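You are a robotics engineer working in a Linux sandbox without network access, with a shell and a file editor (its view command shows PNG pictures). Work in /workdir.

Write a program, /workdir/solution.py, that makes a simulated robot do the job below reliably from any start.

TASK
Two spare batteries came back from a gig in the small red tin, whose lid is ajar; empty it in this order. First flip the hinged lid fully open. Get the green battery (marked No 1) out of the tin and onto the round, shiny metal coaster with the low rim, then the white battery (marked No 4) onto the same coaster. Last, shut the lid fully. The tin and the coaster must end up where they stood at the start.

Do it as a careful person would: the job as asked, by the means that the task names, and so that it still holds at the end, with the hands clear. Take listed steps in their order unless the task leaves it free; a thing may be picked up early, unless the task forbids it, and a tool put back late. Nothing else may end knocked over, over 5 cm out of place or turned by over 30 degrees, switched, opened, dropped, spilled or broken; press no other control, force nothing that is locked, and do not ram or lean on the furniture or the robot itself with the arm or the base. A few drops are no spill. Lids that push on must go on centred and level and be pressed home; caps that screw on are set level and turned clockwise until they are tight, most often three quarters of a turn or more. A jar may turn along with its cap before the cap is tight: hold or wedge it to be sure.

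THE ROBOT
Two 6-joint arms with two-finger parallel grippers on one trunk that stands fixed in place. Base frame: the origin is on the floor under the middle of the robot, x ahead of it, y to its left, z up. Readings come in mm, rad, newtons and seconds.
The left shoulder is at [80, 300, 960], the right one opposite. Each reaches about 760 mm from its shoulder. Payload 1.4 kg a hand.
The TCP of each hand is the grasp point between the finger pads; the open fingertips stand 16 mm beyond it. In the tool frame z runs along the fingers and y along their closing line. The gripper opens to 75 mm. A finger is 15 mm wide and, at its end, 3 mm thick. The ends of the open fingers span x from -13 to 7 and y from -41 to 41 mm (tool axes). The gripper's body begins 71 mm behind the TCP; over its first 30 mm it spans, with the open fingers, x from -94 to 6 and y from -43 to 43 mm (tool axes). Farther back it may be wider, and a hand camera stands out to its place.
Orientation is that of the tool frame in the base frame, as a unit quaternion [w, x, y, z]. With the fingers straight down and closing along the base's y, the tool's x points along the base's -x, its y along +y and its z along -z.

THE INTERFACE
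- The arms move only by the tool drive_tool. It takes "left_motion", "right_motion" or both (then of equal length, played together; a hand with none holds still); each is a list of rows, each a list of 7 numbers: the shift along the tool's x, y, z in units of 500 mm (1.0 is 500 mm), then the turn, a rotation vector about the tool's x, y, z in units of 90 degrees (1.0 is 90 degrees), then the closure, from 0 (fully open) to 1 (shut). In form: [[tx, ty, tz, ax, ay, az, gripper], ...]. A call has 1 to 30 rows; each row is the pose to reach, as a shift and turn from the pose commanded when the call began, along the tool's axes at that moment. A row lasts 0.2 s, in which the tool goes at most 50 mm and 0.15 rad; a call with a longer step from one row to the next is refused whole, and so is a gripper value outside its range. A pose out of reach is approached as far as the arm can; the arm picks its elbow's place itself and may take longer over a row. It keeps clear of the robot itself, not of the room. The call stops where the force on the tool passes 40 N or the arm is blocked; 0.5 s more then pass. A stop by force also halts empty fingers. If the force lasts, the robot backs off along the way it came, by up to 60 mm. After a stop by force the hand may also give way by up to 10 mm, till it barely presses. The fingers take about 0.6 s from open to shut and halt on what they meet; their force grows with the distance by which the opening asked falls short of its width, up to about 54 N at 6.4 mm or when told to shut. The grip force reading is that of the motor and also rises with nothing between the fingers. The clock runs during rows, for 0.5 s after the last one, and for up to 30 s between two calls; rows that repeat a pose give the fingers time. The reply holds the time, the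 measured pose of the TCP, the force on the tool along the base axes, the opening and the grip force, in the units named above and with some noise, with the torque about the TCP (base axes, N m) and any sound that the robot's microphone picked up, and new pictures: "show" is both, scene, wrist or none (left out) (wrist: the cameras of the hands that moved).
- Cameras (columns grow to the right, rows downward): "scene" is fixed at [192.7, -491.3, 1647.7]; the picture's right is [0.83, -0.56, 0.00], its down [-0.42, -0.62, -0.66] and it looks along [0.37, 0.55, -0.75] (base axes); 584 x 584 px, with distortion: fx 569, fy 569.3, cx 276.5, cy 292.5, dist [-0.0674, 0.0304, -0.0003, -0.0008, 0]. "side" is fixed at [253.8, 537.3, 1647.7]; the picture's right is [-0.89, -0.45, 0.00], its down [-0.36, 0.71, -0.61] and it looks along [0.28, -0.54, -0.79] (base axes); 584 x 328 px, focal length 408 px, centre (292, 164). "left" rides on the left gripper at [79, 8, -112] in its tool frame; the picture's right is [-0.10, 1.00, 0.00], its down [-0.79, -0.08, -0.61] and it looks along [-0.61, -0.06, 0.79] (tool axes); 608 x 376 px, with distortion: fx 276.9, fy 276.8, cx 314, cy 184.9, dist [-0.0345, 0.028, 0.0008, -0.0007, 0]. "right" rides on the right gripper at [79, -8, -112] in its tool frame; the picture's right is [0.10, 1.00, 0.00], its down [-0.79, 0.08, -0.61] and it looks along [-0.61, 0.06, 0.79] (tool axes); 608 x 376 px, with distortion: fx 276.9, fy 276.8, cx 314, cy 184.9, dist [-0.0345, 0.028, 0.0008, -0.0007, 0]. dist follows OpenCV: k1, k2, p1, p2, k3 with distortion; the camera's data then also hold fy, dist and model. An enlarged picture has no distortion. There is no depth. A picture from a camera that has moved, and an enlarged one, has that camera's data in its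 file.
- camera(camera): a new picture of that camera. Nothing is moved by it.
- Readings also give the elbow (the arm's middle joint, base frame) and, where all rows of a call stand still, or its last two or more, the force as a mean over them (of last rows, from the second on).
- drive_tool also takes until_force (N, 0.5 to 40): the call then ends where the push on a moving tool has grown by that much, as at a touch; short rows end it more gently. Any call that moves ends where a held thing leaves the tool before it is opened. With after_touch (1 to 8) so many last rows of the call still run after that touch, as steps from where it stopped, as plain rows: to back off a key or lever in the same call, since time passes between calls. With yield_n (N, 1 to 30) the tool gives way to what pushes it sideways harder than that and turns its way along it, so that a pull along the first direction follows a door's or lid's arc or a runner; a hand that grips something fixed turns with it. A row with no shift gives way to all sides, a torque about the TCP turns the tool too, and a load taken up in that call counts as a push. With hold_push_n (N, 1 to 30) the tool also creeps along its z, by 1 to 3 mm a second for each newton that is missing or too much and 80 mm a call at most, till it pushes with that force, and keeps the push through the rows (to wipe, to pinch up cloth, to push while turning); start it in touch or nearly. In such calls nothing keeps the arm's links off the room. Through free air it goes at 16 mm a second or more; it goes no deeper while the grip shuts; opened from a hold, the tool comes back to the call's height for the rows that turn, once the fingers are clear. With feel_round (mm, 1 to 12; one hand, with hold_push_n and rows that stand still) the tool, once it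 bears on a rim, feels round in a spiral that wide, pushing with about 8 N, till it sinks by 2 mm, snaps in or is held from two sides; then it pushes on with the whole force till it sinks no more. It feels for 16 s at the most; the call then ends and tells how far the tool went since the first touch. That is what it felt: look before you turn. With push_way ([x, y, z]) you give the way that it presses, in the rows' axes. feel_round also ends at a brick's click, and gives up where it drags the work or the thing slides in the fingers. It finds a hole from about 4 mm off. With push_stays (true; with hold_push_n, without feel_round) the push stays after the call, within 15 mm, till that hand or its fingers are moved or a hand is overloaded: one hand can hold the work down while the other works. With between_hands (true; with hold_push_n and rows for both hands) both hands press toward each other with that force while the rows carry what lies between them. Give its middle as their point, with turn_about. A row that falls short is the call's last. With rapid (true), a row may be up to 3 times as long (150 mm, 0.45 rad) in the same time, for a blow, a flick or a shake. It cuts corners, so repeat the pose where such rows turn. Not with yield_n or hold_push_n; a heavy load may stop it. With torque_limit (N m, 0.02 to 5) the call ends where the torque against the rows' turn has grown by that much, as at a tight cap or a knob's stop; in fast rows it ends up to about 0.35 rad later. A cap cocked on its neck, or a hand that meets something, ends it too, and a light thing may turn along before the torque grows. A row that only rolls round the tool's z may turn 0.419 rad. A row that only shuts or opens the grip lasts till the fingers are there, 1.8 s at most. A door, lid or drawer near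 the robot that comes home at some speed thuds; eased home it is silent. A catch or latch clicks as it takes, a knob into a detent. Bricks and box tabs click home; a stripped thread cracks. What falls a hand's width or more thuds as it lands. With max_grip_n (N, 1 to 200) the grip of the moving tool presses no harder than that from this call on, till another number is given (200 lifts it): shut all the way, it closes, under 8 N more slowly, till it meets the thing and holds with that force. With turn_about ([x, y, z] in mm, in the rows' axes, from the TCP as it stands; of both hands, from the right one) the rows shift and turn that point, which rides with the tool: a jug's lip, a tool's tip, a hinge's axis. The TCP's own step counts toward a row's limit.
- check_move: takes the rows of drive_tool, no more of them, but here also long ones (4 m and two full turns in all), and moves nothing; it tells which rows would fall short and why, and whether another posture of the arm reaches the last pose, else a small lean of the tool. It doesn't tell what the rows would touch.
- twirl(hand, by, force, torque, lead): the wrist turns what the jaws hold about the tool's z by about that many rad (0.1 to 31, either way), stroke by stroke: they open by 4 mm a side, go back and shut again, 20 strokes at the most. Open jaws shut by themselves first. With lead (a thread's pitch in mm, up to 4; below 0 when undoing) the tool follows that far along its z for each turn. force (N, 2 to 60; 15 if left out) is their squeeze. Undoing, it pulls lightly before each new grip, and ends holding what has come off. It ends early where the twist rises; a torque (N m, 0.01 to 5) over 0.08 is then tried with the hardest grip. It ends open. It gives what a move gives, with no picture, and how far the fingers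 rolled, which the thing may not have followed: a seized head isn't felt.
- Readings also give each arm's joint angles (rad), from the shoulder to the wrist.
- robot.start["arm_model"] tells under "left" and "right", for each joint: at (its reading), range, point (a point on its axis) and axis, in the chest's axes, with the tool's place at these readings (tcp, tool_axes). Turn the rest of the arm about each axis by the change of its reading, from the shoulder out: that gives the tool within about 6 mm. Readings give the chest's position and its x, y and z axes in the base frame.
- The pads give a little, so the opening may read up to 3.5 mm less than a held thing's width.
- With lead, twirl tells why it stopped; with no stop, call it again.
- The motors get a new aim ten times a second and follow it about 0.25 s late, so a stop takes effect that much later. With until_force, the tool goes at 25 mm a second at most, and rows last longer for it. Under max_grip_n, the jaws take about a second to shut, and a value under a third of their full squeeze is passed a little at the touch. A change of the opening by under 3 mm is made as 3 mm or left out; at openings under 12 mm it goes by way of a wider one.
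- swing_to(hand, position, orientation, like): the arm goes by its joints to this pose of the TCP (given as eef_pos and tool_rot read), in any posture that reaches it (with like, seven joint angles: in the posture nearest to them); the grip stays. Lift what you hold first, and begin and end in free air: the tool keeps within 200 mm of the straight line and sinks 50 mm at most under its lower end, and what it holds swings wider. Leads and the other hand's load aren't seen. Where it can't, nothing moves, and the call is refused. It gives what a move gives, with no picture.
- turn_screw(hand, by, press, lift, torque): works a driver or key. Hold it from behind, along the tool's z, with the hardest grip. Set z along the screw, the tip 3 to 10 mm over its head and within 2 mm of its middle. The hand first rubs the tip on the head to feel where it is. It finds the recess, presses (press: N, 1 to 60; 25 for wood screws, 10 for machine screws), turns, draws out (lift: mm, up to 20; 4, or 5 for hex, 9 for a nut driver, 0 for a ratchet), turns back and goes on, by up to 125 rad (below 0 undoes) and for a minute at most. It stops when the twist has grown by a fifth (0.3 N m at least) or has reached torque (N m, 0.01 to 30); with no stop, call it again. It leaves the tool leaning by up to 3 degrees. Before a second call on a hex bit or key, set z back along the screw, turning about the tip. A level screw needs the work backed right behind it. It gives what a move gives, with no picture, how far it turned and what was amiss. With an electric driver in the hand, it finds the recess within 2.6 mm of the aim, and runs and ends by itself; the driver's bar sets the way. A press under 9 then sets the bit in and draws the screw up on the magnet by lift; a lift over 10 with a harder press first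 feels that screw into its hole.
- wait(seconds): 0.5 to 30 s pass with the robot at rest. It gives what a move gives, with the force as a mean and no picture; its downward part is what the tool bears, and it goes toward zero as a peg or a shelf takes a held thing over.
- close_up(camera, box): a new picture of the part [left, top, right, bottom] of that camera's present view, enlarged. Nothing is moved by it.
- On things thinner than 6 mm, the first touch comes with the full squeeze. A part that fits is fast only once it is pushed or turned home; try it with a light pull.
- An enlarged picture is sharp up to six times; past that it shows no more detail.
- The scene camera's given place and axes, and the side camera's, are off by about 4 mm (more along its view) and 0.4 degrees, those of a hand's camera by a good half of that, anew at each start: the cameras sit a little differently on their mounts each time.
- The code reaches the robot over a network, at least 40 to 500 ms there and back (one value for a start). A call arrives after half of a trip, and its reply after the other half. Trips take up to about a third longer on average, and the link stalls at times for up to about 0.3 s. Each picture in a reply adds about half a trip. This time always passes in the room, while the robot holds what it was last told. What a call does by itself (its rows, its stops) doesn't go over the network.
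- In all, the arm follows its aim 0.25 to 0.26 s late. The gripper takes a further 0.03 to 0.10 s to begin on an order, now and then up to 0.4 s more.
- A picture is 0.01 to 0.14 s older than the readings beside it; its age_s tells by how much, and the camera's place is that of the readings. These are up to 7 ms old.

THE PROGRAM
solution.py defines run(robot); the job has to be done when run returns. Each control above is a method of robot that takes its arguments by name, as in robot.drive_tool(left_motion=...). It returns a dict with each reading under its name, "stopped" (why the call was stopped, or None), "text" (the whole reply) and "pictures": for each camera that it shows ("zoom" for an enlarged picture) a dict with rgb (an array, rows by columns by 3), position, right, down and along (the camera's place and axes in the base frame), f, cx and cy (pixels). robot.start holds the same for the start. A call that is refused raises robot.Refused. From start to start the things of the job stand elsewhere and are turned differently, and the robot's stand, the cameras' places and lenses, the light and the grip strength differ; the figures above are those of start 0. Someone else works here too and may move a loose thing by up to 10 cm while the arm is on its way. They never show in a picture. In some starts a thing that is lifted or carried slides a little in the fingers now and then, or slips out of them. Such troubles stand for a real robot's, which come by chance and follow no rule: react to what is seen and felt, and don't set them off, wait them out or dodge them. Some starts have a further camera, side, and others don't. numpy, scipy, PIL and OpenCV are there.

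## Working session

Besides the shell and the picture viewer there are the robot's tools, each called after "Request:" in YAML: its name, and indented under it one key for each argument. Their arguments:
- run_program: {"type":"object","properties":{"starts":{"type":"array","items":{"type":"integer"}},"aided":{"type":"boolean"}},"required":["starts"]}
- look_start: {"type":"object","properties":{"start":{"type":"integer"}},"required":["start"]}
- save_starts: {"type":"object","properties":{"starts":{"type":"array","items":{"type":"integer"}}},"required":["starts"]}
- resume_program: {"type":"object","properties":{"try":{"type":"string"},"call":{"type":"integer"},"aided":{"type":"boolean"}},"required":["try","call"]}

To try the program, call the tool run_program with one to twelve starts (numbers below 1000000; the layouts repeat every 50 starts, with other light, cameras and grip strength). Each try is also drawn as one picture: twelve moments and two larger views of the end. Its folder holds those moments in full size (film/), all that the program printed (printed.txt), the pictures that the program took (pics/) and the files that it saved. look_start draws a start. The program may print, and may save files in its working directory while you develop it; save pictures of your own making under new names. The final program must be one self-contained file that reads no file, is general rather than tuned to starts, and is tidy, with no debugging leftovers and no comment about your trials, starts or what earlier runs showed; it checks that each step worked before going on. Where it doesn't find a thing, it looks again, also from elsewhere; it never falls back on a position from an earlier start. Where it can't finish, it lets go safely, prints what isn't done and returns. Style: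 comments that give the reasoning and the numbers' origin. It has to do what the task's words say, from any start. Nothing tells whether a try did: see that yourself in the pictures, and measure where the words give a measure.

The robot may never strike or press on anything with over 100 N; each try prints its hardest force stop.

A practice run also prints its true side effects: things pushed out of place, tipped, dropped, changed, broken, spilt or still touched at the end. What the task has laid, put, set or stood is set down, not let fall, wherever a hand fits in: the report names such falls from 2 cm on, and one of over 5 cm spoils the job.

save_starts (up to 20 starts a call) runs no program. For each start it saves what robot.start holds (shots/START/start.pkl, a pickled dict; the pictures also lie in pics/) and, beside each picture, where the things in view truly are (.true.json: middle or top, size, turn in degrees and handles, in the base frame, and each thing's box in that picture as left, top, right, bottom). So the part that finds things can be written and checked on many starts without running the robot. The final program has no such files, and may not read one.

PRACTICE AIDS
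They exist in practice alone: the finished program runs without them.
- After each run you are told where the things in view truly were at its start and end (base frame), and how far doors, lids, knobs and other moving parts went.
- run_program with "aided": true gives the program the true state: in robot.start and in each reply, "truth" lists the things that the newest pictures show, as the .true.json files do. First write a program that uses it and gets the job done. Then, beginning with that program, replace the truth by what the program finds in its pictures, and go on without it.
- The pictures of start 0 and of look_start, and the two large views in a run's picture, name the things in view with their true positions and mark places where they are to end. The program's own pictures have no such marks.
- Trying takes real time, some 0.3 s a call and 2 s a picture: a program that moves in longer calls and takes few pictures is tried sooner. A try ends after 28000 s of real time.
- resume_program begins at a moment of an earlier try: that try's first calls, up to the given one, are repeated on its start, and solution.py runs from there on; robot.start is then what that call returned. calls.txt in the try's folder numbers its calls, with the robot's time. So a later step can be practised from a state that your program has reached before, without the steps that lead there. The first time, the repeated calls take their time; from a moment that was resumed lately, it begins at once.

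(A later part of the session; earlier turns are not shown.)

```bash
cd /workdir/dev; cat p3.py
```

```text
# ----------------------------------------------------------------------------- planning
# Planners return true poses. Costs are in rough units: 1 is a slight drawback, 10 a risk.

def joints_for(x, hand, T):
    """The joint readings at which the tool really is at T."""
    error = x[ERRORS[hand]]
    return joints(hand, inv(nudge(error[6:], arm_base(hand))) @ T) - error[:6]


def lifted(hand, q, height):
    """The tool raised by the shoulder alone: always in reach, and near the desk it is straight up."""
    out = norm((forward(hand, q)[..., :3, 3] - arm_base(hand))[..., :2]) - SHOULDER_OUT
    return q - np.asarray(height / out)[..., None] * np.eye(6)[1]


def bearing(hand, point):
    x, y = point[:2] - arm_base(hand)[:2]
    return np.arctan2(y, x)


def box_skin(box, step):
    """Points on a box's faces; a box thinner than a third of the step gets one layer."""
    axes = [np.linspace(a, b, int(np.ceil((b - a) / step)) + 1) if b - a > step / 3 else [(a + b) / 2]
            for a, b in box.T]
    points = np.stack(grid(*axes), 1)
    return points[np.any([np.isin(points[:, i], (axis[0], axis[-1])) for i, axis in enumerate(axes)], 0)]


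TIN_WALLS = np.array([p for p in box_skin(TIN_BOX, 5.0) if (np.abs(p[:2]) == TIN_BOX[1, :2]).any()])
LID_SKIN = np.vstack([box_skin(box, 5.0) for box in LID_BOXES])


def lid_balls(x, angle):
    return with_radius(carry(tin_frame(x) @ lid_frame(angle), LID_SKIN), 0.6)


def obstacles(x, batteries=(), with_lid=True):
    """The tin and the batteries as balls. The coaster counts as a raised part of the floor."""
    balls = [with_radius(carry(tin_frame(x), TIN_WALLS), 0.5)]
    return np.vstack(balls + [lid_balls(x, x[LID])] * with_lid + [battery.balls() for battery in batteries])


def headroom(x, T, balls, margin=0.0):
    """How high the lowest of some balls that ride on the tool is above what lies under it."""
    points = carry(T, balls[:, :3])
    return (points[..., 2] - balls[:, 3] - floor_under(x, points, margin)).min(-1)


def gap(hand, width, T, balls, held=None):
    """Least distance from the hand, and the battery that it holds, to the balls."""
    points = ((balls[:, :3] - T[..., None, :3, 3]) @ T[..., :3, :3]).astype(np.float32)
    distance = hand_distance(hand, width, points)
    if held:
        distance = np.minimum(distance, held.distance(points))
    return (distance - balls[:, 3]).min(-1)


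def clearance(x, hand, width, T, balls, held=None):
    outline = np.vstack([finger_outline(width), bulk_outline(hand)] + ([held.balls()] if held else []))
    return np.minimum(gap(hand, width, T, balls, held), headroom(x, T, outline))


def squeeze(room, scale):
    """The cost of having only this much room: 10 at none, and not allowed below that."""
    return np.where(room >= 0, 10 * np.exp(-np.maximum(room, 0) / scale), np.inf)


def strain(x, hand, T):
    """The cost of nearing a joint's limit, which leaves no room to correct the pose."""
    q = joints_for(x, hand, T)
    return 0.5 * squeeze(np.minimum(q - JOINT_LOW, JOINT_HIGH - q).min(-1), 0.12)


def cheapest(cost, slow_cost, most=600):
    """The least total and its index. The slow part is only worked out where it can matter."""
    order = np.argsort(cost)[:most]
    best = np.inf, 0
    for k in range(0, len(order), 40):
        index = order[k:k + 40]
        if cost[index[0]] >= best[0]:
            break
        total = cost[index] + slow_cost(index)
        best = min(best, (total.min(), index[total.argmin()]))
    return best


def fill_in(hand, via, step):
    """Joint angles along straight lines through the via points, one for each row of a move."""
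    path = []
    for a, b in zip(via, via[1:]):
        T = forward(hand, np.linspace(a, b, 9))
        parts = inv(T[:-1]) @ T[1:]
        # 0.11 rad a row leaves room for corrections under the limit of 0.15.
        count = int(8 * max(norm(parts[:, :3, 3]).max() / step, norm(to_rotvec(parts[:, :3, :3])).max() / 0.11)) + 1
        path += list(np.linspace(a, b, count + 1)[1:])


def plan_route(x, hand, start, end, width, balls, held, room):
    """Via points for the lowest way that keeps `room` mm clear, or as much as its ends have."""
    best = -np.inf, None
    for rise, fall in sorted(itertools.product((0, 15, 35, 70, 120), repeat=2), key=sum):
        via = [start, lifted(hand, start, rise), lifted(hand, end, fall), end]
        T = true_pose(x, hand, np.vstack([start, fill_in(hand, via, 10.0)]))
        free = clearance(x, hand, width, T, balls, held)
        need = np.minimum(*(free[k] - 1 + 0.25 * norm(T[:, :3, 3] - T[k, :3, 3]) for k in (0, -1)))
        best = max(best, ((free - np.minimum(need, room)).min(), via), key=lambda way: way[0])
        if best[0] >= 0:
            break
    return best[1]


def plan_look(x, hand, q, target, balls, room, shunned):
    """A pose from which the hand's camera sees the target well, past the fingers and the lid.

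    The camera keeps away from the shunned places, from where looking has led nowhere before.
    """
    heading, lean, roll, distance = grid(deg(np.arange(-40, 41, 20)), deg(np.arange(0, 81, 10)),
                                         deg(np.arange(-100, 101, 25)), [190, 230, 280, 350, 420])
    R = attitude(bearing(hand, target) + heading, lean, roll)
    mount = camera_mount(hand)
    # 18 degrees above the picture's middle: the fingers fill its lower half.
    sight = R @ (mount[:3, :3] @ [0, -np.sin(deg(18)), np.cos(deg(18))])
    eye = target - distance[:, None] * sight
    T = pose(R, eye - R @ mount[:3, 3])
    hidden = hits_box(tin_frame(x) @ lid_frame(x[LID]), LID_BOXES[0] * 1.2, target, -sight) & (x[LID] > deg(60))
    cost = (strain(x, hand, T) + 8 * (1 + sight[:, 2]) + distance / 80 + 10 * hidden
            + 0.4 * np.abs(joints_for(x, hand, T) - q).sum(1)
            + sum(4 * np.exp(-(norm(eye - place) / 50)**2) for place in shunned)
            + 0.1 * np.maximum(T[:, 0, 3] - target[0], 0))       # things stand at the back of the desk
    total, k = cheapest(cost + squeeze(headroom(x, T, finger_outline(FULL_WIDTH)) - room, 5),
                        lambda i: squeeze(clearance(x, hand, FULL_WIDTH, T[i], balls) - room, 5))
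    return total, T[k]


def finger_skin():
    """Points on the last 40 mm of the shut fingers."""
    z, across, side = grid(np.arange(16, -25, -2.5), np.linspace(0, 1, 6), [-1, 1])
    flare, thick = np.interp(z, FINGER_Z, FINGER_FLARE), np.interp(z, FINGER_Z, FINGER_THICK)
    return np.stack([FINGER_EDGE + across * (flare - FINGER_EDGE), side * thick, z], 1)


def plan_stroke(x, hand, batteries, goal):
    """Poses that turn the lid to the goal angle with the shut fingers: four to come, the stroke, four to go.

    The hand keeps its attitude while its tip follows one spot of the lid round the hinge.
    It comes and goes along its own axis: being tapered, the fingers touch nothing that way.
    """
    way = np.sign(goal - x[LID])                   # opening pushes from inside, shutting from outside
    angles = np.linspace(x[LID], goal, 2 + int(abs(goal - x[LID]) / deg(13)))
    lids = tin_frame(x) @ lid_frame(angles)
    # The spots lie at least 12 mm inside the lid's edges, so that the tip can't slip off.
    heading, lean, roll, along, lever = grid(deg(np.arange(-45, 46, 15)), deg(np.arange(10, 81, 10)),
                                             deg(np.arange(-100, 101, 25)), [-34, -17, 0, 17, 34], [44, 52])
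    R = attitude(bearing(hand, x[TIN]) + heading, lean, roll)
    T = pose(R, carry(lids, np.stack([along, -lever, 0 * lever], 1)) - R @ FINGERTIP)
    keep = np.isfinite(strain(x, hand, T[[0, -1]]).max(0)) & (headroom(x, T[[0, -1]], bulk_outline(hand)).min(0) > 0)
    T, along, lever = T[:, keep], along[keep], lever[keep]

    # Back each pose off along the lid's normal till the fingers just touch the lid.
    depth = np.zeros(T.shape[:2])
    for k, lid in enumerate(lids):
        skin = carry(inv(lid) @ T[k], finger_skin())
        for low, high in LID_BOXES:
            over = ((skin[..., :2] > low[:2] - 1.2) & (skin[..., :2] < high[:2] + 1.2)).all(-1)
            face = low[2] if way > 0 else high[2]
            depth[k] = np.maximum(depth[k], (over * way * (skin[..., 2] - face)).max(-1))
    push = way * lids[:, None, :3, 2]
    T = shifted(T, -depth[..., None] * push)
    stand_off = 4.0
    near = shifted(T, -stand_off * push)
    back = [pose(np.eye(3), [0, 0, -k]) for k in (15, 30, 50)]
    coming, going = ([near[k]] + [near[k] @ shift for shift in back] for k in (0, -1))
    path = np.array([*coming[::-1], *T, *going])
    fixed = obstacles(x, batteries, with_lid=False)

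    def slow_cost(i):
        # Standing off should open a like gap; where it doesn't, the touch is a glancing one.
        loose = np.min([gap(hand, 0, near[k, i], lid_balls(x, angles[k])) for k in (0, len(angles) // 2, -1)], 0)
        outside = np.minimum(*(gap(hand, 0, path[k, i], lid_balls(x, angles[k])) for k in (0, -1)))
        free = gap(hand, 0, path[[1, 2, 3, 4, 5, -6, -5], :][:, i], fixed).min(0)
        return squeeze(loose - 1, 2) + squeeze(free - 1, 3) + squeeze(outside - 6, 5)

    cost = (strain(x, hand, path).max(0) + squeeze(headroom(x, path, bulk_outline(hand)).min(0), 6)
            + 0.15 * depth.max(0) + 0.15 * depth[-1] + np.abs(along) / 40 + 60 / lever)
    total, k = cheapest(cost, slow_cost)
    return total, path[:, k] if np.isfinite(total) else None


def plan_shove(x, hand, thing, batteries):
    """The cost and poses for sliding the coaster or the shut tin toward its first place with the shut fingers.

    The poses are: behind the thing, touching it, and at the end of the push. Pushed at one point
    the thing veers off in time, so a push is 40 mm at the most. It may go aslant, round the other thing.
    """
    rim = with_radius(coaster_centre(x) + np.vstack([circle(COASTER_RADIUS, z, 72) for z in (4, COASTER_TOP)]), 0.0)
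    own, other = (obstacles(x), rim) if thing == "tin" else (rim, obstacles(x))
    riding = np.vstack([own] + [cell.balls() for cell in batteries if place_of(x, cell.centre) == thing])
    other = np.vstack([other] + [cell.balls() for cell in batteries if place_of(x, cell.centre) != thing])
    centre, back = frame_of(x, thing)[:3, 3], way_back(x, thing)
    # By the usual model of sliding friction, such a push 0.7 mm off the tin's middle turns it by a degree.
    aside = np.clip(40 * to_rotvec(turn(2, x[YAW] - x[FIRST_YAW]))[2], -12, 12) * (thing == "tin")
    heading, lean, roll = grid(deg(np.arange(-60, 61, 15)), deg(np.arange(0, 65, 8)), deg(np.arange(-100, 101, 20)))
    R = attitude(bearing(hand, centre) + heading, lean, roll)
    tips = (R @ FINGERTIP) * [1, 1, 0] + (R[:, 2] @ finger_skin().T).min(1)[:, None] * UP      # they slide on the mat

    def plan(slant):
        line = turn(2, np.arctan2(back[1], back[0]) + slant)
        way, length = line[:, 0], norm(back) * np.cos(slant) / np.ceil(norm(back) / 40)
        along, across, _ = ((own[:, :3] - centre) @ line - [0, aside, 0]).T
        spot, flanks = own[(np.abs(across) < 4) & (along < 0)], own[np.abs(across) > 14]
        T = pose(R, centre + line @ [-85, aside, 0] - tips)
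        for _ in range(10):                     # close in till the fingers touch the spot
            T = shifted(T, gap(hand, 0, T, spot)[:, None] * way)
        path = np.array([shifted(T, by * way) for by in (-8, 0, length)])

        def slow_cost(i):
            coming = gap(hand, 0, descent(x, hand, path[0, i]), riding).min(0)
            free = gap(hand, 0, path[:, i], other).min(0)
            touch = np.minimum(gap(hand, 0, T[i], flanks), gap(hand, 0, T[i], riding) + 3)
            return squeeze(coming - 2, 2) + squeeze(free - 2, 4) + 0.3 * squeeze(touch, 1)

        room = min(cdist(own[:, :2] + part * length * way[:2], other[:, :2]).min() - other[:, 3].max() for part in (0.5, 1))
        cost = (strain(x, hand, path).max(0) + squeeze(headroom(x, T, bulk_outline(hand)), 4)
                + 8 * slant**2 + squeeze(room - 3, 3))
        total, k = cheapest(cost, slow_cost)
        return total, path[:, k]

    return min(map(plan, deg([0, -25, 25, -50, 50])), key=lambda planned: planned[0])


PAD = np.array([0.0, 0.0, 10.0])        # the middle of the fingers' contact with a lying battery
RELEASE_WIDTH = 17.8                    # narrow, but the jaws may leave out a change of under 3 mm
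BACKING_WIDTH = 27.0                    # the hand strays by up to 5 mm as it backs off along a battery
SLIGHT_OVERHANG = 2.0                   # an end that sticks out no more than this is left so
HOVER = 30.0                            # clears the tin's wall by 12 mm
PLAIN_BATTERY = Battery(np.zeros(3), np.eye(3)[0])      # a battery in its own frame


class Grip:
    """A way to hold a lying battery: the fingers lean out along it, with their tips on the floor.

    The battery's middle sticks out by `offset` beyond the fingers, which adds to the reach.
    """

    def __init__(self, hand, lean, offset):
        R = attitude(0.0, lean)
        self.hand = hand
        # The tool's pose in the battery's frame, and the battery in the tool's.
        self.pose = pose(R, [-offset - R[0] @ PAD, 0, -CELL_RADIUS - R[2] @ [FINGER_EDGE, 0, FINGERTIP[2]]])
        self.battery = PLAIN_BATTERY.moved(inv(self.pose))
        # How far the fingers reach forward past the battery's near end.
        self.overlap = CELL_HALF + carry(self.pose, NOSE)[0, 0]
        # Moderate leans leave the camera most room and view; central grips hold best.
        self.cost = abs(lean - deg(30)) / deg(25) + (offset / 15)**2


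GRIPS = [Grip(*entry) for entry in itertools.product(SIDE, deg([15, 25, 35, 43, 50]), (-15, -8, 0, 9, 15, 21))]


def descent(x, hand, T):
    """The poses that the tool passes on its way down to T."""
    return true_pose(x, hand, np.array([lifted(hand, joints_for(x, hand, T), rise) for rise in (0, 8, 18, HOVER)]))


def plan_pick(x, grip, battery, others):
    """The cost, tool pose and opening for taking a battery with a given grip."""
    # A hand that is a little askew or aside still works: closing brings the battery into line.
    end, skew, aside, width = grid([-1, 1], deg([0, -7, 7, -14, 14, -22, 22]), [0, -1.5, 1.5, -3, 3], [20.0, 24.0, 32.0])
    hand, axis = grip.hand, end[:, None] * battery.axis
    pad = carry(grip.pose, PAD[None])[0, 0]
    R = turn(2, np.arctan2(axis[:, 1], axis[:, 0]) + skew)
    T = pose(R, battery.centre + pad * (axis - R[:, :, 0]) + aside[:, None] * R[:, :, 1]) @ grip.pose
    fixed = obstacles(x)

    def slow_cost(i):
        cost = squeeze(gap(hand, width[i, None], descent(x, hand, T[i]), fixed).min(0), 3)
        # What counts is that the tips get past the batteries' widest part. They roll aside, so 2 mm of overlap can do.
        for cell in (battery, *others):
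            cost += 2 * squeeze(gap(hand, width[i, None], shifted(T[i], 5 * UP), cell.balls()) + 2, 1.5)
        return cost

    cost = (grip.cost + strain(x, hand, T) + squeeze(headroom(x, T, bulk_outline(hand)), 4)
            + 12 * np.abs(skew) + np.abs(aside) / 4)
    total, k = cheapest(cost, slow_cost)
    return total, T[k], width[k]


def overhang(x, frames):
    """How far the near end of a battery with this frame sticks out over the coaster's edge."""
    return norm(frames[..., :2, 3] - CELL_HALF * frames[..., :2, 0] - x[COASTER]) - COASTER_RADIUS


def plan_release(x, grip, spots, spot_cost, others):
    """The cost and tool pose for laying a held battery on one of the spots (battery frames).

    Upright, the hand's camera meets the desk before the arm is at full stretch. Twisting the
    hand about the battery adds up to 70 mm of reach, but then the lower fingertip props the
    battery up, and let go it rolls till the upper fingertip stops it. Beyond about 25 degrees
    that one is too high, unless the fingers stay outside the coaster's edge and can go lower.
    """
    twists = deg([0, 12, 20, 26, 31, 35, 40, 45, 50])
    k, twist, slope = grid(np.arange(len(spots)), np.r_[twists, -twists[1:]], deg([0, -3, -6]))
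    hand, T = grip.hand, spots[k] @ pose(turn(1, slope) @ turn(0, twist), np.zeros(3)) @ grip.pose
    keep = np.isfinite(strain(x, hand, T))
    T, k, twist, slope = T[keep], k[keep], twist[keep], slope[keep]
    # The ends of the fingers; the coaster's edge may be 2.5 mm nearer to them than it seems.
    ends = finger_slices(RELEASE_WIDTH)[:, -1]
    tips = np.linspace(ends[:, :2], ends[:, 2:], 6, axis=1).reshape(2, -1, 3)
    resting = -headroom(x, T, grip.battery.balls())
    propped = np.maximum(-headroom(x, T, with_radius(tips.reshape(-1, 3), 0.0), 2.5) - resting, 0)
    roll_way = (propped * np.tan(twist))[:, None] * spots[k, :3, 1]
    T = shifted(T, (resting + propped)[:, None] * UP - roll_way)
    upper_tip = np.maximum(*(carry(T, tip)[..., 2].min(1) for tip in tips)) - floor_under(x, spots[k, :3, 3])
    upper_tip += np.minimum(propped, 2.5)       # a finger that opens against the floor kicks the hand up
    widest = np.where(overhang(x, spots[k]) > SLIGHT_OVERHANG, BACKING_WIDTH, RELEASE_WIDTH)
    fixed = obstacles(x)

    def slow_cost(i):
        cost = squeeze(gap(hand, RELEASE_WIDTH, descent(x, hand, T[i]), fixed, grip.battery).min(0), 3)
        for other in others:
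            cost += squeeze(gap(hand, widest[i, None], T[i], other.balls()), 2)
        return cost

    cost = (spot_cost[k] + strain(x, hand, T) + 0.5 * squeeze(headroom(x, T, bulk_outline(hand)), 4)
            + 6 * twist**2 + 0.7 * propped + squeeze(2 * CELL_RADIUS - 2 - upper_tip, 1.5) + 18 * np.abs(slope))
    total, best = cheapest(cost, slow_cost)
    return total, T[best] if np.isfinite(total) else None


def coaster_spots(x, grip, others):
    """Places on the coaster and their costs. The first battery takes the far side, to leave room."""
    others = [other for other in others if on_coaster(x, other.centre)]
    askew, along, across = grid(deg(np.arange(-48, 49, 8)), [0, -6, -12, -17, -26, -29, -32],
                                [0, -6, 6, -11, 11, -15, 15, -19, 19] if others else [-8, 8, -12, 12])
    R = turn(2, bearing(grip.hand, x[COASTER]) + askew)
    middle = coaster_centre(x) + (COASTER_TOP + CELL_RADIUS) * UP
    spots = pose(R, middle + along[:, None] * R[:, :, 0] + across[:, None] * R[:, :, 1])
    # An end that sticks out over the edge takes a push, for which the fingers have to get behind it.
    cost = np.minimum(0.25 * squeeze(1 - overhang(x, spots), 4), grip.overlap**2 / 60)
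    cost += squeeze(COASTER_RADIUS - 6 - np.hypot(along, across), 2.5)      # or the battery would tip
    if others:
        lane = np.outer(np.linspace(4 - CELL_HALF, CELL_HALF + 10, 15), [1, 0, 0])      # with room for that push
        apart = others[0].distance(carry(spots, lane)).min(1) - CELL_RADIUS
        cost += (across / 18)**2 + squeeze(apart - 3, 3)
    else:
        cost += (12 - np.abs(across)) / 3 + np.where(across * askew > 0, np.inf, 0)
    return spots[np.isfinite(cost)], cost[np.isfinite(cost)]


def relay_spots(x, taker, others):
    """Places on the bare mat near the tin and the coaster where a grip can take over, and their costs."""
    ahead, aside, yaw = grid(np.arange(-120, 41, 20), np.arange(-100, 101, 25), deg(np.arange(-45, 46, 15)))
    places = (x[TIN] + x[COASTER]) / 2 + np.stack([ahead, aside], 1)
    lying = [other.centre[:2] for other in others if place_of(x, other.centre) == "mat"]
    things = np.array([x[TIN], x[COASTER], x[FIRST_COASTER], *lying])
    apart = norm(places - things[:, None])
    # 90 mm leaves 10 mm past the tin's corner. The mat is only known to reach about as near as the things on it.
    keep = (apart.min(0) > 90) & (places[:, 0] > things[:3, 0].min() - 45)
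    spots = pose(turn(2, yaw), np.column_stack([places, np.full(len(yaw), x[DESK] + CELL_RADIUS)]))[keep]
    takeover = spots @ taker.pose
    cost = 2 * strain(x, taker.hand, takeover) + squeeze(gap(taker.hand, 32, takeover, obstacles(x)) - 5, 12)
    cost += apart[:2, keep].sum(0) / 150
    best = np.argsort(cost)[:80]
    return spots[best], cost[best]


def plan_carry(x, battery, others):
    """The grip to take a battery with, and the one to lay it on the coaster with.

    They differ where no one grip suits both ends; the battery then changes grips on the mat.
    Both are None where it can't be done.
    """
    picks = np.array([plan_pick(x, grip, battery, others)[0] for grip in GRIPS])
    releases = np.array([plan_release(x, grip, *coaster_spots(x, grip, others), others)[0] for grip in GRIPS])
    direct, taker = (picks + releases).argmin(), (releases + [grip.cost for grip in GRIPS]).argmin()
    # A battery that already lies on the mat is only laid there again if nothing else will do.
    detour = 1000 if place_of(x, battery.centre) == "mat" else 6
    if picks[direct] + releases[direct] < picks.min() + releases[taker] + detour:
        return GRIPS[direct], GRIPS[direct]
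    if not np.isfinite(picks.min() + releases[taker]):
        return None, None
    spots = relay_spots(x, GRIPS[taker], others)
    giver = min(np.argsort(picks)[:8], key=lambda k: picks[k] + plan_release(x, GRIPS[k], *spots, others)[0])
    return GRIPS[giver], GRIPS[taker]
```

```bash
cd /workdir/dev; cat p4.py
```

```text
# ------------------------------------------------------------------------------ one arm

# How far friction keeps each moving joint behind its command, as fitted to the readings.
PLAY = deg([0.17, 0.75, 0.4, 0.2, 0.4, 0.25])
# mm a row: in free air, with a battery, near things, and where a jolt would set a battery rolling.
FAST, CARRYING, SLOW, GENTLE = 30.0, 15.0, 5.0, 2.0
LIGHT_GRIP, FIRM_GRIP = 10, 30              # N; a battery weighs 0.25 N and its can is steel


class Arm:
    """Moves one arm through joint readings, keeping track of the pose it was told to take."""

    def __init__(self, robot, hand):
        self.robot, self.hand = robot, hand
        self.mount = camera_mount(hand)
        self.closure, self.held = 0.0, None
        self.raised = self.calibrated = False
        self.read(robot.start)
        self.command = self.reading
        # Parked over the place where it starts, which is known to be free, and 130 mm above the desk.
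        place = self.reading[:3, 3]
        self.home = joints(hand, pose(attitude(bearing(hand, place), deg(25)), [place[0] + 30, place[1], 1060]))

    def read(self, reply):
        R = Rotation.from_quat(np.roll(reply[self.hand + "_tool_rot"], -1)).as_matrix()
        self.reading = pose(R, np.array(reply[self.hand + "_eef_pos"]))
        self.q, self.width = joints(self.hand, self.reading), reply[self.hand + "_width"]

    def play(self, commands, **options):
        """Run one row for each commanded pose. Returns why the arm stopped early, if it did."""
        for first in range(0, len(commands), 25):       # 25 rows stay under half a turn
            part = np.array(commands[first:first + 25])
            steps = inv(self.command) @ part
            rows = np.column_stack([steps[:, :3, 3] / 500, to_rotvec(steps[:, :3, :3]) / (np.pi / 2),
                                    np.full(len(part), self.closure)])
            reply = self.robot.drive_tool(**{self.hand + "_motion": rows.tolist()}, **options)
            self.read(reply)
            self.command = self.reading if reply["stopped"] else part[-1]      # a stop resets it
            if reply["stopped"]:
                return reply["stopped"]
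        return None

    def anchor(self):
        """Rows only ever shift the last command; an absolute move makes it known exactly."""
        quaternion = np.roll(Rotation.from_matrix(self.command[:3, :3]).as_quat(), 1)
        self.read(self.robot.swing_to(hand=self.hand, position=self.command[:3, 3].tolist(),
                                      orientation=quaternion.tolist()))

    def follow(self, via, step):
        """Go through the via points, leading each joint by as much as friction holds it back."""
        told = joints(self.hand, self.command)
        lead = np.clip(told - self.q, -deg(1.5), deg(1.5))
        path, last = [told], self.q
        for q in fill_in(self.hand, [self.q, *via], step):
            # A joint at rest keeps the lead that was measured; one that moves takes up its play.
            lead = lead + np.minimum(np.abs(q - last) / PLAY, 1) * (np.sign(q - last) * PLAY - lead)
            # Asked for more than the joints can do, the arm would lose track of its command.
            path.append(np.clip(q + lead, JOINT_LOW - 0.04, JOINT_HIGH + 0.04))
            last = q
        path = [told, *fill_in(self.hand, path, 1.4 * step)]
        # Ease into the end, so that the arm has come to rest when it is read.
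        ending = [path[-1] + rest * (path[-2] - path[-1]) for rest in (0.4, 0.1, 0, 0)]
        stopped = self.play(forward(self.hand, np.array(path[1:-1] + ending)))
        if stopped:
            raise Mishap(f"the {self.hand} arm {stopped}")

    def miss(self, q):
        """What is still lacking from the tool's place to that of the readings q."""
        return forward(self.hand, q)[:3, 3] - self.reading[:3, 3]

    def settle(self, q, height_tolerance):
        """Correct to 1.2 mm sideways. The shoulder sticks and slips, so height can't be had as exactly."""
        for _ in range(3):
            if norm(self.miss(q) / [1.2, 1.2, height_tolerance]) > 1:
                self.follow([q], SLOW)

    def sink_to(self, q):
        """Come down on a pose. Aiming 4 mm deeper makes sure of the touch and presses with about 2 N."""
        self.follow([lifted(self.hand, q, -4.0)], SLOW)
        if self.miss(q)[2] < -8:        # on top of a battery or a wall it would stay 12 mm or more too high
            raise Mishap(f"the {self.hand} hand came down on something")

    def holds_battery(self):
        """The pads give by up to 3.5 mm."""
        return self.closure == 1 and 2 * CELL_RADIUS - 4 < self.width < 2 * CELL_RADIUS + 1.5

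    def set_opening(self, width, **options):
        self.closure = 1 - width / FULL_WIDTH
        self.play([self.command] * 2, **options)

    def let_go(self):
        """Free the battery with as little of a jolt as can be."""
        self.play([self.reading])               # once it no longer presses, friction keeps the arm where it is
        self.set_opening(0.0, max_grip_n=1)     # out of a hard squeeze the jaws spring open and kick the hand up
        self.set_opening(RELEASE_WIDTH)
        if self.width < RELEASE_WIDTH - 2:
            self.set_opening(RELEASE_WIDTH + 2, max_grip_n=LIGHT_GRIP)
        self.robot.wait(seconds=1.0)            # for the battery to come to rest between the fingers

    def rise_to_home(self):
        """The hands may start below the desk's edge, so straight up comes first."""
        start = self.command
        heights = np.arange(0, 1000 - start[2, 3], 20.0)
        self.play([shifted(start, height * UP) for height in heights])
        self.raised = True
        self.follow([self.home], FAST)
        self.anchor()
```

```bash
cd /workdir/dev; cat p5.py
```

```text
# ------------------------------------------------------------------------------ the job

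THINGS = {"tin": (TIN, tin_candidates), "coaster": (COASTER, coaster_candidates)}
ROUNDS = 20                                 # for each step; a relay and its check alone take three


class Job:
    def __init__(self, robot):
        self.robot = robot
        self.arms = {hand: Arm(robot, hand) for hand in SIDE}
        self.active = self.arms["left"]         # the arm that moved last
        self.fixed_cameras = [camera for camera in ("scene", "side") if camera in robot.start["pictures"]]
        self.estimate = Estimate.initial()
        self.batteries = {}                     # where each colour was last seen or laid
        self.lid_guesses = [LID_AJAR]
        self.eye, self.shunned = None, []       # where the last look was taken from, and those that didn't help
        self.load = None                        # the colour in hand, its grip, and the grip for the coaster
        self.shoves_left = dict.fromkeys(THINGS, 7)         # 10 cm take three

    @property
    def x(self):
        return self.estimate.x

    def obstacles(self):
        return obstacles(self.x, self.batteries.values())

    def others(self, colour):
        return [battery for other, battery in self.batteries.items() if other != colour]

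    def middle(self, thing):
        return np.r_[self.x[TIN], self.x[DESK] + 25] if thing == "tin" else coaster_centre(self.x) + COASTER_TOP * UP

    # ---- moving

    def take_over(self, arm):
        """Only one arm is over the desk at a time. On its first call it rises and checks its camera."""
        if arm is not self.active:
            self.park(self.active)
        self.active = arm
        if not arm.raised:
            views = [self.view(arm.hand, self.robot.start["pictures"][arm.hand])]
            arm.rise_to_home()
            arm.mount = calibrate_mount(arm.hand, views + [self.picture(arm.hand)])

    def travel(self, arm, q, room=15.0):
        via = plan_route(self.x, arm.hand, arm.q, q, max(arm.width, 0), self.obstacles(), arm.held, room)
        arm.follow(via[1:], CARRYING if arm.held else FAST)

    def park(self, arm):
        if arm.raised and norm(arm.miss(arm.home)) > 25:
            self.travel(arm, arm.home, 25.0)

    def home_in(self, arm, place, relative, rise=0.0):
        """Take the hand to `rise` mm over a pose given in a place's frame, and correct it by sight.

        Returns the joint readings for the pose itself.
        """
        def goal():
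            return joints_for(self.x, arm.hand, frame_of(self.x, place) @ relative)

        self.travel(arm, lifted(arm.hand, goal(), rise), 12.0 if arm.held else 15.0)
        for _ in range(3):
            # From this low the coaster's rim is a thin ellipse, half of it hidden: less of it has to fit.
            if place in THINGS and not self.confirm(place, arm.hand, 0.55 if place == "tin" else 0.45):
                raise Mishap(f"the {place} is not where it was")
            q = lifted(arm.hand, goal(), rise)
            off = norm(arm.miss(q)[:2])
            arm.settle(q, 8.0 if rise else 3.0)
            if off < 2.5:
                break
        return goal()

    # ---- looking

    def view(self, camera, picture):
        if camera in self.fixed_cameras:
            given = pose(np.stack([picture[axis] for axis in ("right", "down", "along")], 1), picture["position"])
            return View(camera, picture, lambda x: nudge(x[ERRORS[camera]], given[:3, 3]) @ given)
        arm = self.arms[camera]
        q, mount = arm.q, arm.mount
        view = View(camera, picture, lambda x: true_pose(x, camera, q) @ mount)
        parts = [*finger_slices(arm.width).reshape(2, -1, 3), corners(*BODY)] + ([arm.held.hull()] if arm.held else [])
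        return view.without(carry(inv(mount), part) for part in parts)

    def picture(self, camera):
        return self.view(camera, self.robot.camera(camera=camera)["pictures"][camera])

    def close_up(self, camera, point, radius):
        """An enlarged picture of what lies within the radius of a point."""
        whole = self.view(camera, self.robot.start["pictures"][camera])      # only for its geometry
        size = np.array(whole.free.shape[::-1])
        half = size * np.clip(radius * whole.scale(self.x, point) / size[1], 1 / 12, 1 / 2)
        centre = np.clip(whole.project(self.x, point[None])[0], half, size - half)
        box = [int(edge) for edge in (*(centre - half), *(centre + half))]
        return self.view(camera, self.robot.close_up(camera=camera, box=box)["pictures"]["zoom"])

    def fit(self, thing, view, prior, any_yaw=False):
        if view.camera in SIDE:
            prior = prior.loosened(ERRORS[view.camera], ARM_DRIFT)
        if thing == "coaster":
            hulls = [carry(inv(view.place(self.x)), battery.hull()) for battery in self.batteries.values()]
            fitted, quality = fit_coaster(view.without(hulls), prior)
        else:
            yaws = prior.x[YAW] + deg(np.arange(0, 360, 15) if any_yaw else [0])
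            fitted, quality = fit_tin(view, prior, yaws, self.lid_guesses)
        return fitted, quality, prior.surprise(fitted)

    def adopt(self, fitted):
        """Take over a new estimate; the batteries go along with what they lie on."""
        for colour, battery in self.batteries.items():
            place = place_of(self.x, battery.centre)
            self.batteries[colour] = battery.moved(frame_of(fitted.x, place) @ inv(frame_of(self.x, place)))
        self.estimate = fitted

    def confirm(self, thing, camera, least=0.7):
        """Refine the estimate with a close-up and return it. None if the thing is not where it was."""
        view = self.close_up(camera, self.middle(thing), 75)
        fitted, quality, surprise = self.fit(thing, view, self.estimate)
        if quality < least or surprise > 6:
            return None
        self.adopt(fitted)
        if thing == "tin":
            self.lid_guesses = [self.x[LID]]
        return view

    def overviews(self):
        """Sets of pictures to search in: first those to be had without moving, then the hands' from over the desk."""
        yield map(self.picture, self.fixed_cameras + [self.active.hand] * self.active.raised)
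        for ahead, hand in itertools.product((540, 660), SIDE):
            self.go_look(self.arms[hand], np.array([ahead, 60 * SIDE[hand], self.x[DESK]]), 110)
            yield [self.picture(hand)]

    def search(self, thing):
        """Find a thing with no regard to where it was."""
        index, candidates = THINGS[thing]
        unknown = self.estimate.loosened(index, [100, 100])
        if thing == "tin":
            unknown = unknown.loosened([YAW, LID], [1, 1])
        for views in self.overviews():
            best = None, 0.72                   # other round things fit the coaster's rim by up to 0.7
            for view, place in ((view, place) for view in views for _, place in candidates(view, self.x)):
                close = self.close_up(view.camera, np.r_[place, self.x[DESK] + 15], 90)
                fit = self.fit(thing, close, unknown.with_values(index, place), any_yaw=True)
                best = max(best, fit, key=lambda fit: fit[1])
                if best[1] > 0.9:
                    break
            if best[0]:
                return self.adopt(best[0])
        raise Mishap(f"the {thing} was not found")

    def go_look(self, arm, target, room):
        self.take_over(arm)
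        cost, T = plan_look(self.x, arm.hand, arm.q, target, self.obstacles(), room, self.shunned)
        if np.isfinite(cost):
            if not arm.held:
                arm.closure = 0.0
            self.travel(arm, joints_for(self.x, arm.hand, T), room)
            self.eye = (T @ arm.mount)[:3, 3]

    def inspect(self, thing, arm):
        """Measure a thing with a hand's camera and return the picture. If it isn't there, search for it."""
        if not arm.calibrated and thing == "coaster":
            self.inspect("tin", arm)            # its outline tells far more than a circle does
        # Till the arm's error is known, the hand may be 25 mm from where it seems to be.
        self.go_look(arm, self.middle(thing), 20 if arm.calibrated else 45)
        view = self.confirm(thing, arm.hand)
        if not view:
            self.search(thing)
            raise Mishap(f"the {thing} was not seen where it was expected")
        arm.calibrated = True
        return view

    def spot(self, colour, view, places, around, radius):
        """Whether the picture shows the battery lying at one of these places. If so, it is noted there."""
        battery, score = find_battery(view, self.x, colour, around, radius, self.batteries.get(colour))
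        if score < LEAST_SCORE[colour] or place_of(self.x, battery.centre) not in places:
            return False
        self.batteries[colour] = battery
        return True

    def last_place(self, colour):
        return place_of(self.x, self.batteries[colour].centre) if colour in self.batteries else "tin"

    def examine(self, thing, arm, wanted=None):
        """Measure the tin or the coaster and the batteries that lie there. Returns their colours."""
        view = self.inspect(thing, arm)
        colours = [colour for colour in PAINT if colour == wanted or self.last_place(colour) == thing]
        return [colour for colour in colours if self.spot(colour, view, [thing], self.middle(thing), 35)]

    def spot_on_mat(self, colour, arm, around):
        self.go_look(arm, around, 30)
        for thing in THINGS:                    # whichever is in sight tells where the camera is
            self.confirm(thing, arm.hand)
        return self.spot(colour, self.close_up(arm.hand, around, 80), ["mat"], around, 55)

    def locate(self, colour, arm):
        """Measure a battery: where it should be, else wherever it has got to."""
        expected = self.last_place(colour)
        if expected == "mat" and self.spot_on_mat(colour, arm, self.batteries[colour].centre):
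            return
        for thing in sorted(THINGS, key=lambda thing: thing != expected):
            if colour in self.examine(thing, arm, colour):
                return
        between = np.r_[(self.x[TIN] + self.x[COASTER]) / 2, self.x[DESK]]
        for view in itertools.chain.from_iterable(self.overviews()):
            if view.camera in self.fixed_cameras:
                view = self.close_up(view.camera, between, 220)
            # On the coaster it needn't be measured closely, and its glare may well have hidden it from the hand.
            if self.spot(colour, view, ["mat", "coaster"], between, 220):
                if self.last_place(colour) == "coaster" or self.spot_on_mat(colour, arm, self.batteries[colour].centre):
                    return
        raise Mishap(f"the {colour} battery was not found")

    def survey(self):
        for thing in THINGS:
            self.search(thing)
            for camera in self.fixed_cameras:
                self.confirm(thing, camera)
        self.estimate = self.estimate.with_first_places()
        return True

    # ---- keeping the tin and the coaster in their places

    def astray(self, thing):
        """Whether it is further from its first place than handling explains. Batteries on it make a push a risk."""
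        loaded = any(self.last_place(colour) == thing for colour in self.batteries)
        return norm(way_back(self.x, thing)) > (20 if loaded else 10)

    def put_back(self, thing):
        """True once the thing stands in its first place, or can't be got there; otherwise it gets a push toward it."""
        if not self.astray(thing) or not self.shoves_left[thing]:
            return True
        cost, hand = min((plan_shove(self.x, hand, thing, self.batteries.values())[0], hand) for hand in SIDE)
        if not np.isfinite(cost):
            return True
        if self.load:
            self.lay(giving_up=True)
            return False
        arm = self.arms[hand]
        self.shoves_left[thing] -= 1
        self.examine(thing, arm)
        cost, path = plan_shove(self.x, hand, thing, self.batteries.values())
        if not np.isfinite(cost):
            raise Mishap(f"there is no way to push the {thing}")
        path = inv(frame_of(self.x, thing)) @ path
        arm.set_opening(0.0, max_grip_n=LIGHT_GRIP)
        arm.sink_to(self.home_in(arm, thing, path[0], HOVER))
        behind, touching, end = frame_of(self.x, thing) @ path
        index, push = THINGS[thing][0], (end - touching)[:3, 3]
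        self.adopt(self.estimate.with_values(index, self.x[index] + push[:2]))
        self.jog(thing, 8.0)
        arm.follow(joints_for(self.x, hand, np.array([touching, end])), GENTLE)
        clear = joints_for(self.x, hand, shifted(behind, push))
        arm.follow([clear, lifted(hand, clear, HOVER)], SLOW)
        self.examine(thing, arm)
        return False

    # ---- the lid

    def swing_lid(self, goal):
        """True once the lid is seen to be at the goal angle; otherwise it gets a push toward it."""
        def there():
            # A picture tells the angle to about 0.6 degrees; only the shut lid can be pressed against its stop.
            return self.x[LID] > goal - deg(1.5) if goal else self.x[LID] < deg(1)

        arm = self.active
        if not there():
            arm = self.arms[min(SIDE, key=lambda hand: plan_stroke(self.x, hand, self.batteries.values(), goal)[0])]
        self.inspect("tin", arm)
        if there():
            return True
        cost, path = plan_stroke(self.x, arm.hand, self.batteries.values(), goal)
        if not np.isfinite(cost):
            raise Mishap("there is no way to push the lid")
        path, opening = inv(tin_frame(self.x)) @ path, goal > self.x[LID]
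        arm.set_opening(0.0, max_grip_n=LIGHT_GRIP)
        self.home_in(arm, "tin", path[0])
        path, outward = tin_frame(self.x) @ path, (tin_frame(self.x) @ lid_frame(goal))[:3, 2]
        via = joints_for(self.x, arm.hand, path)
        # Unseen, the fingertip is good to about 4 mm: opening stops 5 mm short, shutting aims 6 mm further (3 N).
        end = joints_for(self.x, arm.hand, shifted(path[-5], (-5 if opening else -6) * outward))
        self.lid_guesses = np.linspace(self.x[LID], goal, 5)
        self.estimate = self.estimate.loosened([*TIN, YAW, LID], [3, 3, deg(3), 1])
        arm.follow(via[1:4], SLOW)
        arm.settle(via[3], 3.0)
        arm.follow(via[4:-5], SLOW)
        arm.follow([end], GENTLE)
        self.estimate = self.estimate.with_values(LID, goal)
        if opening:
            self.ease_lid(arm, goal, outward)
        arm.follow(via[-4:] + arm.q - via[-5], SLOW)
        return False

    def ease_lid(self, arm, goal, outward):
        """The last degrees go by sight: at the stop under 1 N, too little to feel, tips the tin, and the batteries roll."""
        for _ in range(6):
            if not self.confirm("tin", arm.hand, 0.55) or self.x[LID] > goal - deg(0.7):
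                return
            # The tip is 44 mm or more from the hinge, so this push can't be too long.
            T = shifted(true_pose(self.x, arm.hand, arm.q), 38 * (goal - self.x[LID]) * outward)
            self.estimate = self.estimate.loosened([*TIN, LID], [0.5, 0.5, deg(5)])
            arm.follow([joints_for(self.x, arm.hand, T)], SLOW)

    # ---- the batteries

    def move_battery(self, colour):
        """True once the battery is seen lying on the coaster; otherwise it is brought one leg nearer."""
        if not self.put_back("coaster"):
            return False
        if self.load:
            self.examine("coaster", self.active)        # laying it down went wrong
        else:
            self.locate(colour, self.active)
            battery = self.batteries[colour]
            if on_coaster(self.x, battery.centre, -10.0):       # nearer to the edge it may tip or roll off
                return True
            if in_tin(self.x, battery.centre) and self.x[LID] < LID_OPEN - deg(10):
                self.swing_lid(LID_OPEN)
                return False
            grip, taker = plan_carry(self.x, battery, self.others(colour))
            if not grip:
                if on_coaster(self.x, battery.centre):
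                    return True
                raise Mishap(f"the {colour} battery or the coaster is out of reach")
            # The hand that does it has to see both ends of the way itself.
            self.examine("coaster", self.arms[grip.hand])
            self.locate(colour, self.arms[grip.hand])
            self.pick(colour, grip, taker)
        self.lay()
        return False

    def pick(self, colour, grip, taker):
        arm, battery = self.arms[grip.hand], self.batteries[colour]
        cost, T, width = plan_pick(self.x, grip, battery, self.others(colour))
        if not np.isfinite(cost):
            raise Mishap(f"there is no way to take the {colour} battery")
        place = place_of(self.x, battery.centre)
        self.take_over(arm)
        arm.set_opening(width)
        q = self.home_in(arm, place, inv(frame_of(self.x, place)) @ T, HOVER)
        arm.sink_to(q)
        arm.set_opening(0.0, max_grip_n=FIRM_GRIP)
        self.jog(place)
        if not arm.holds_battery():
            closed_to = arm.width
            arm.set_opening(width)
            raise Mishap(f"the fingers closed to {closed_to:.0f} mm instead of on the {colour} battery")
        cap_ahead = np.sign(grip.battery.moved(T).axis @ battery.axis)
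        arm.held, self.load = Battery(grip.battery.centre, cap_ahead * grip.battery.axis), (colour, grip, taker)
        del self.batteries[colour]
        arm.follow([lifted(arm.hand, q, HOVER)], SLOW)

    def lay(self, giving_up=False):
        """Lay the battery in hand on the coaster or, where its grip doesn't suit that, on the mat."""
        colour, grip, taker = self.load
        arm, others, T = self.arms[grip.hand], self.others(colour), None
        if grip is taker and not giving_up:
            _, T = plan_release(self.x, grip, *coaster_spots(self.x, grip, others), others)
        if T is None:
            _, T = plan_release(self.x, grip, *relay_spots(self.x, taker, others), others)
        if T is None:
            raise Mishap(f"there is no way to lay the {colour} battery down")
        place = place_of(self.x, arm.held.moved(T).centre)
        self.take_over(arm)
        q = self.home_in(arm, place, inv(frame_of(self.x, place)) @ T, HOVER)
        if not arm.holds_battery():
            raise Mishap(f"the {colour} battery slipped out of the fingers")
        arm.sink_to(q)
        arm.let_go()
        T = true_pose(self.x, arm.hand, q)
        self.batteries[colour] = arm.held.moved(T)
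        arm.held = self.load = None
        if place == "coaster" and overhang(self.x, grip.battery.moved(T).frame()) > SLIGHT_OVERHANG:
            q = self.push_in(colour, grip, q)
        self.jog(place)
        arm.follow([lifted(arm.hand, q, HOVER)], SLOW)

    def push_in(self, colour, grip, q):
        """Slide the battery just let go in over the coaster's edge, by its end.

        It doesn't roll that way, and the shut fingers need hardly reach further than they did in
        holding it. Takes and returns the joint readings that the arm is to be at.
        """
        arm = self.arms[grip.hand]
        T = true_pose(self.x, arm.hand, q)
        laid = grip.battery.moved(T).frame()
        way, push = laid[:3, 0], min(overhang(self.x, laid) + 5, grip.overlap + 4)
        end = np.r_[(laid[:3, 3] - CELL_HALF * way)[:2], self.middle("coaster")[2] + CELL_RADIUS]
        # No higher than the end's middle, or the fingers may ride up on it and tip the battery.
        touching = shifted(T, np.minimum(end - carry(T, NOSE)[0], [np.inf, np.inf, 0]))
        behind, pushed, clear = (joints_for(self.x, arm.hand, shifted(touching, by * way)) for by in (-6, push, push - 8))
        arm.set_opening(BACKING_WIDTH)
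        arm.follow([joints_for(self.x, arm.hand, shifted(T, -(grip.overlap + 7) * way))], GENTLE)
        arm.set_opening(0.0, max_grip_n=LIGHT_GRIP)
        arm.settle(behind, 3.0)
        self.batteries[colour] = self.batteries[colour].moved(pose(np.eye(3), push * way))
        arm.follow([pushed], GENTLE)
        arm.follow([clear], GENTLE)
        return clear

    def jog(self, place, by=2.0):
        """The tin and the coaster are light: fingers at work on them shift them by some mm and degrees."""
        if place == "tin":
            self.estimate = self.estimate.loosened([*TIN, YAW], [by, by, deg(by)])
        elif place == "coaster":
            self.estimate = self.estimate.loosened(COASTER, [by, by])

    # ---- when things go wrong

    def back_off(self):
        for arm in self.arms.values():
            if arm.held and not arm.holds_battery():
                arm.held = self.load = None
        arm = self.active
        if arm.raised and true_pose(self.x, arm.hand, arm.q)[2, 3] < self.x[DESK] + 60:
            arm.follow([lifted(arm.hand, arm.q, 25.0)], SLOW)

    def repeat(self, step):
        """Run a step, which looks before it acts, till it sees that it is done."""
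        for _ in range(ROUNDS):
            try:
                if step():
                    return
            except Mishap as mishap:
                print("Trying again:", mishap)
                self.shunned += [self.eye] * (self.eye is not None)
                with contextlib.suppress(Mishap):
                    self.back_off()
        raise Failed("it went wrong too often")

    def leave(self):
        """True once nothing is in a hand and the hands are clear of the desk."""
        if self.load:
            self.lay(giving_up=True)
        self.park(self.active)
        return True


def run(robot):
    job = Job(robot)

    def both_on_coaster():
        return job.move_battery("green") and job.move_battery("white")

    steps = [("find the tin and the coaster", job.survey),
             ("open the lid", lambda: job.swing_lid(LID_OPEN)),
             ("lay the green battery on the coaster", lambda: job.move_battery("green")),
             ("lay the white battery on the coaster", both_on_coaster),
             ("shut the lid", lambda: job.swing_lid(0.0) and job.put_back("tin")),
             ("see that both batteries still lie on the coaster", both_on_coaster)]
    try:
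        while steps:
            job.repeat(steps[0][1])
            print("Done:", steps.pop(0)[0])
        for thing in filter(job.astray, THINGS):
            print(f"Not done: putting the {thing} back; it stands {norm(way_back(job.x, thing)):.0f} mm from its place")
    except (Failed, robot.Refused) as reason:
        print(f"Stopped, as {reason}. Not done:", "; ".join(name for name, _ in steps))
    try:
        job.repeat(job.leave)
    except (Failed, robot.Refused) as reason:
        print(f"Not done: taking the hands clear, as {reason}.")
```

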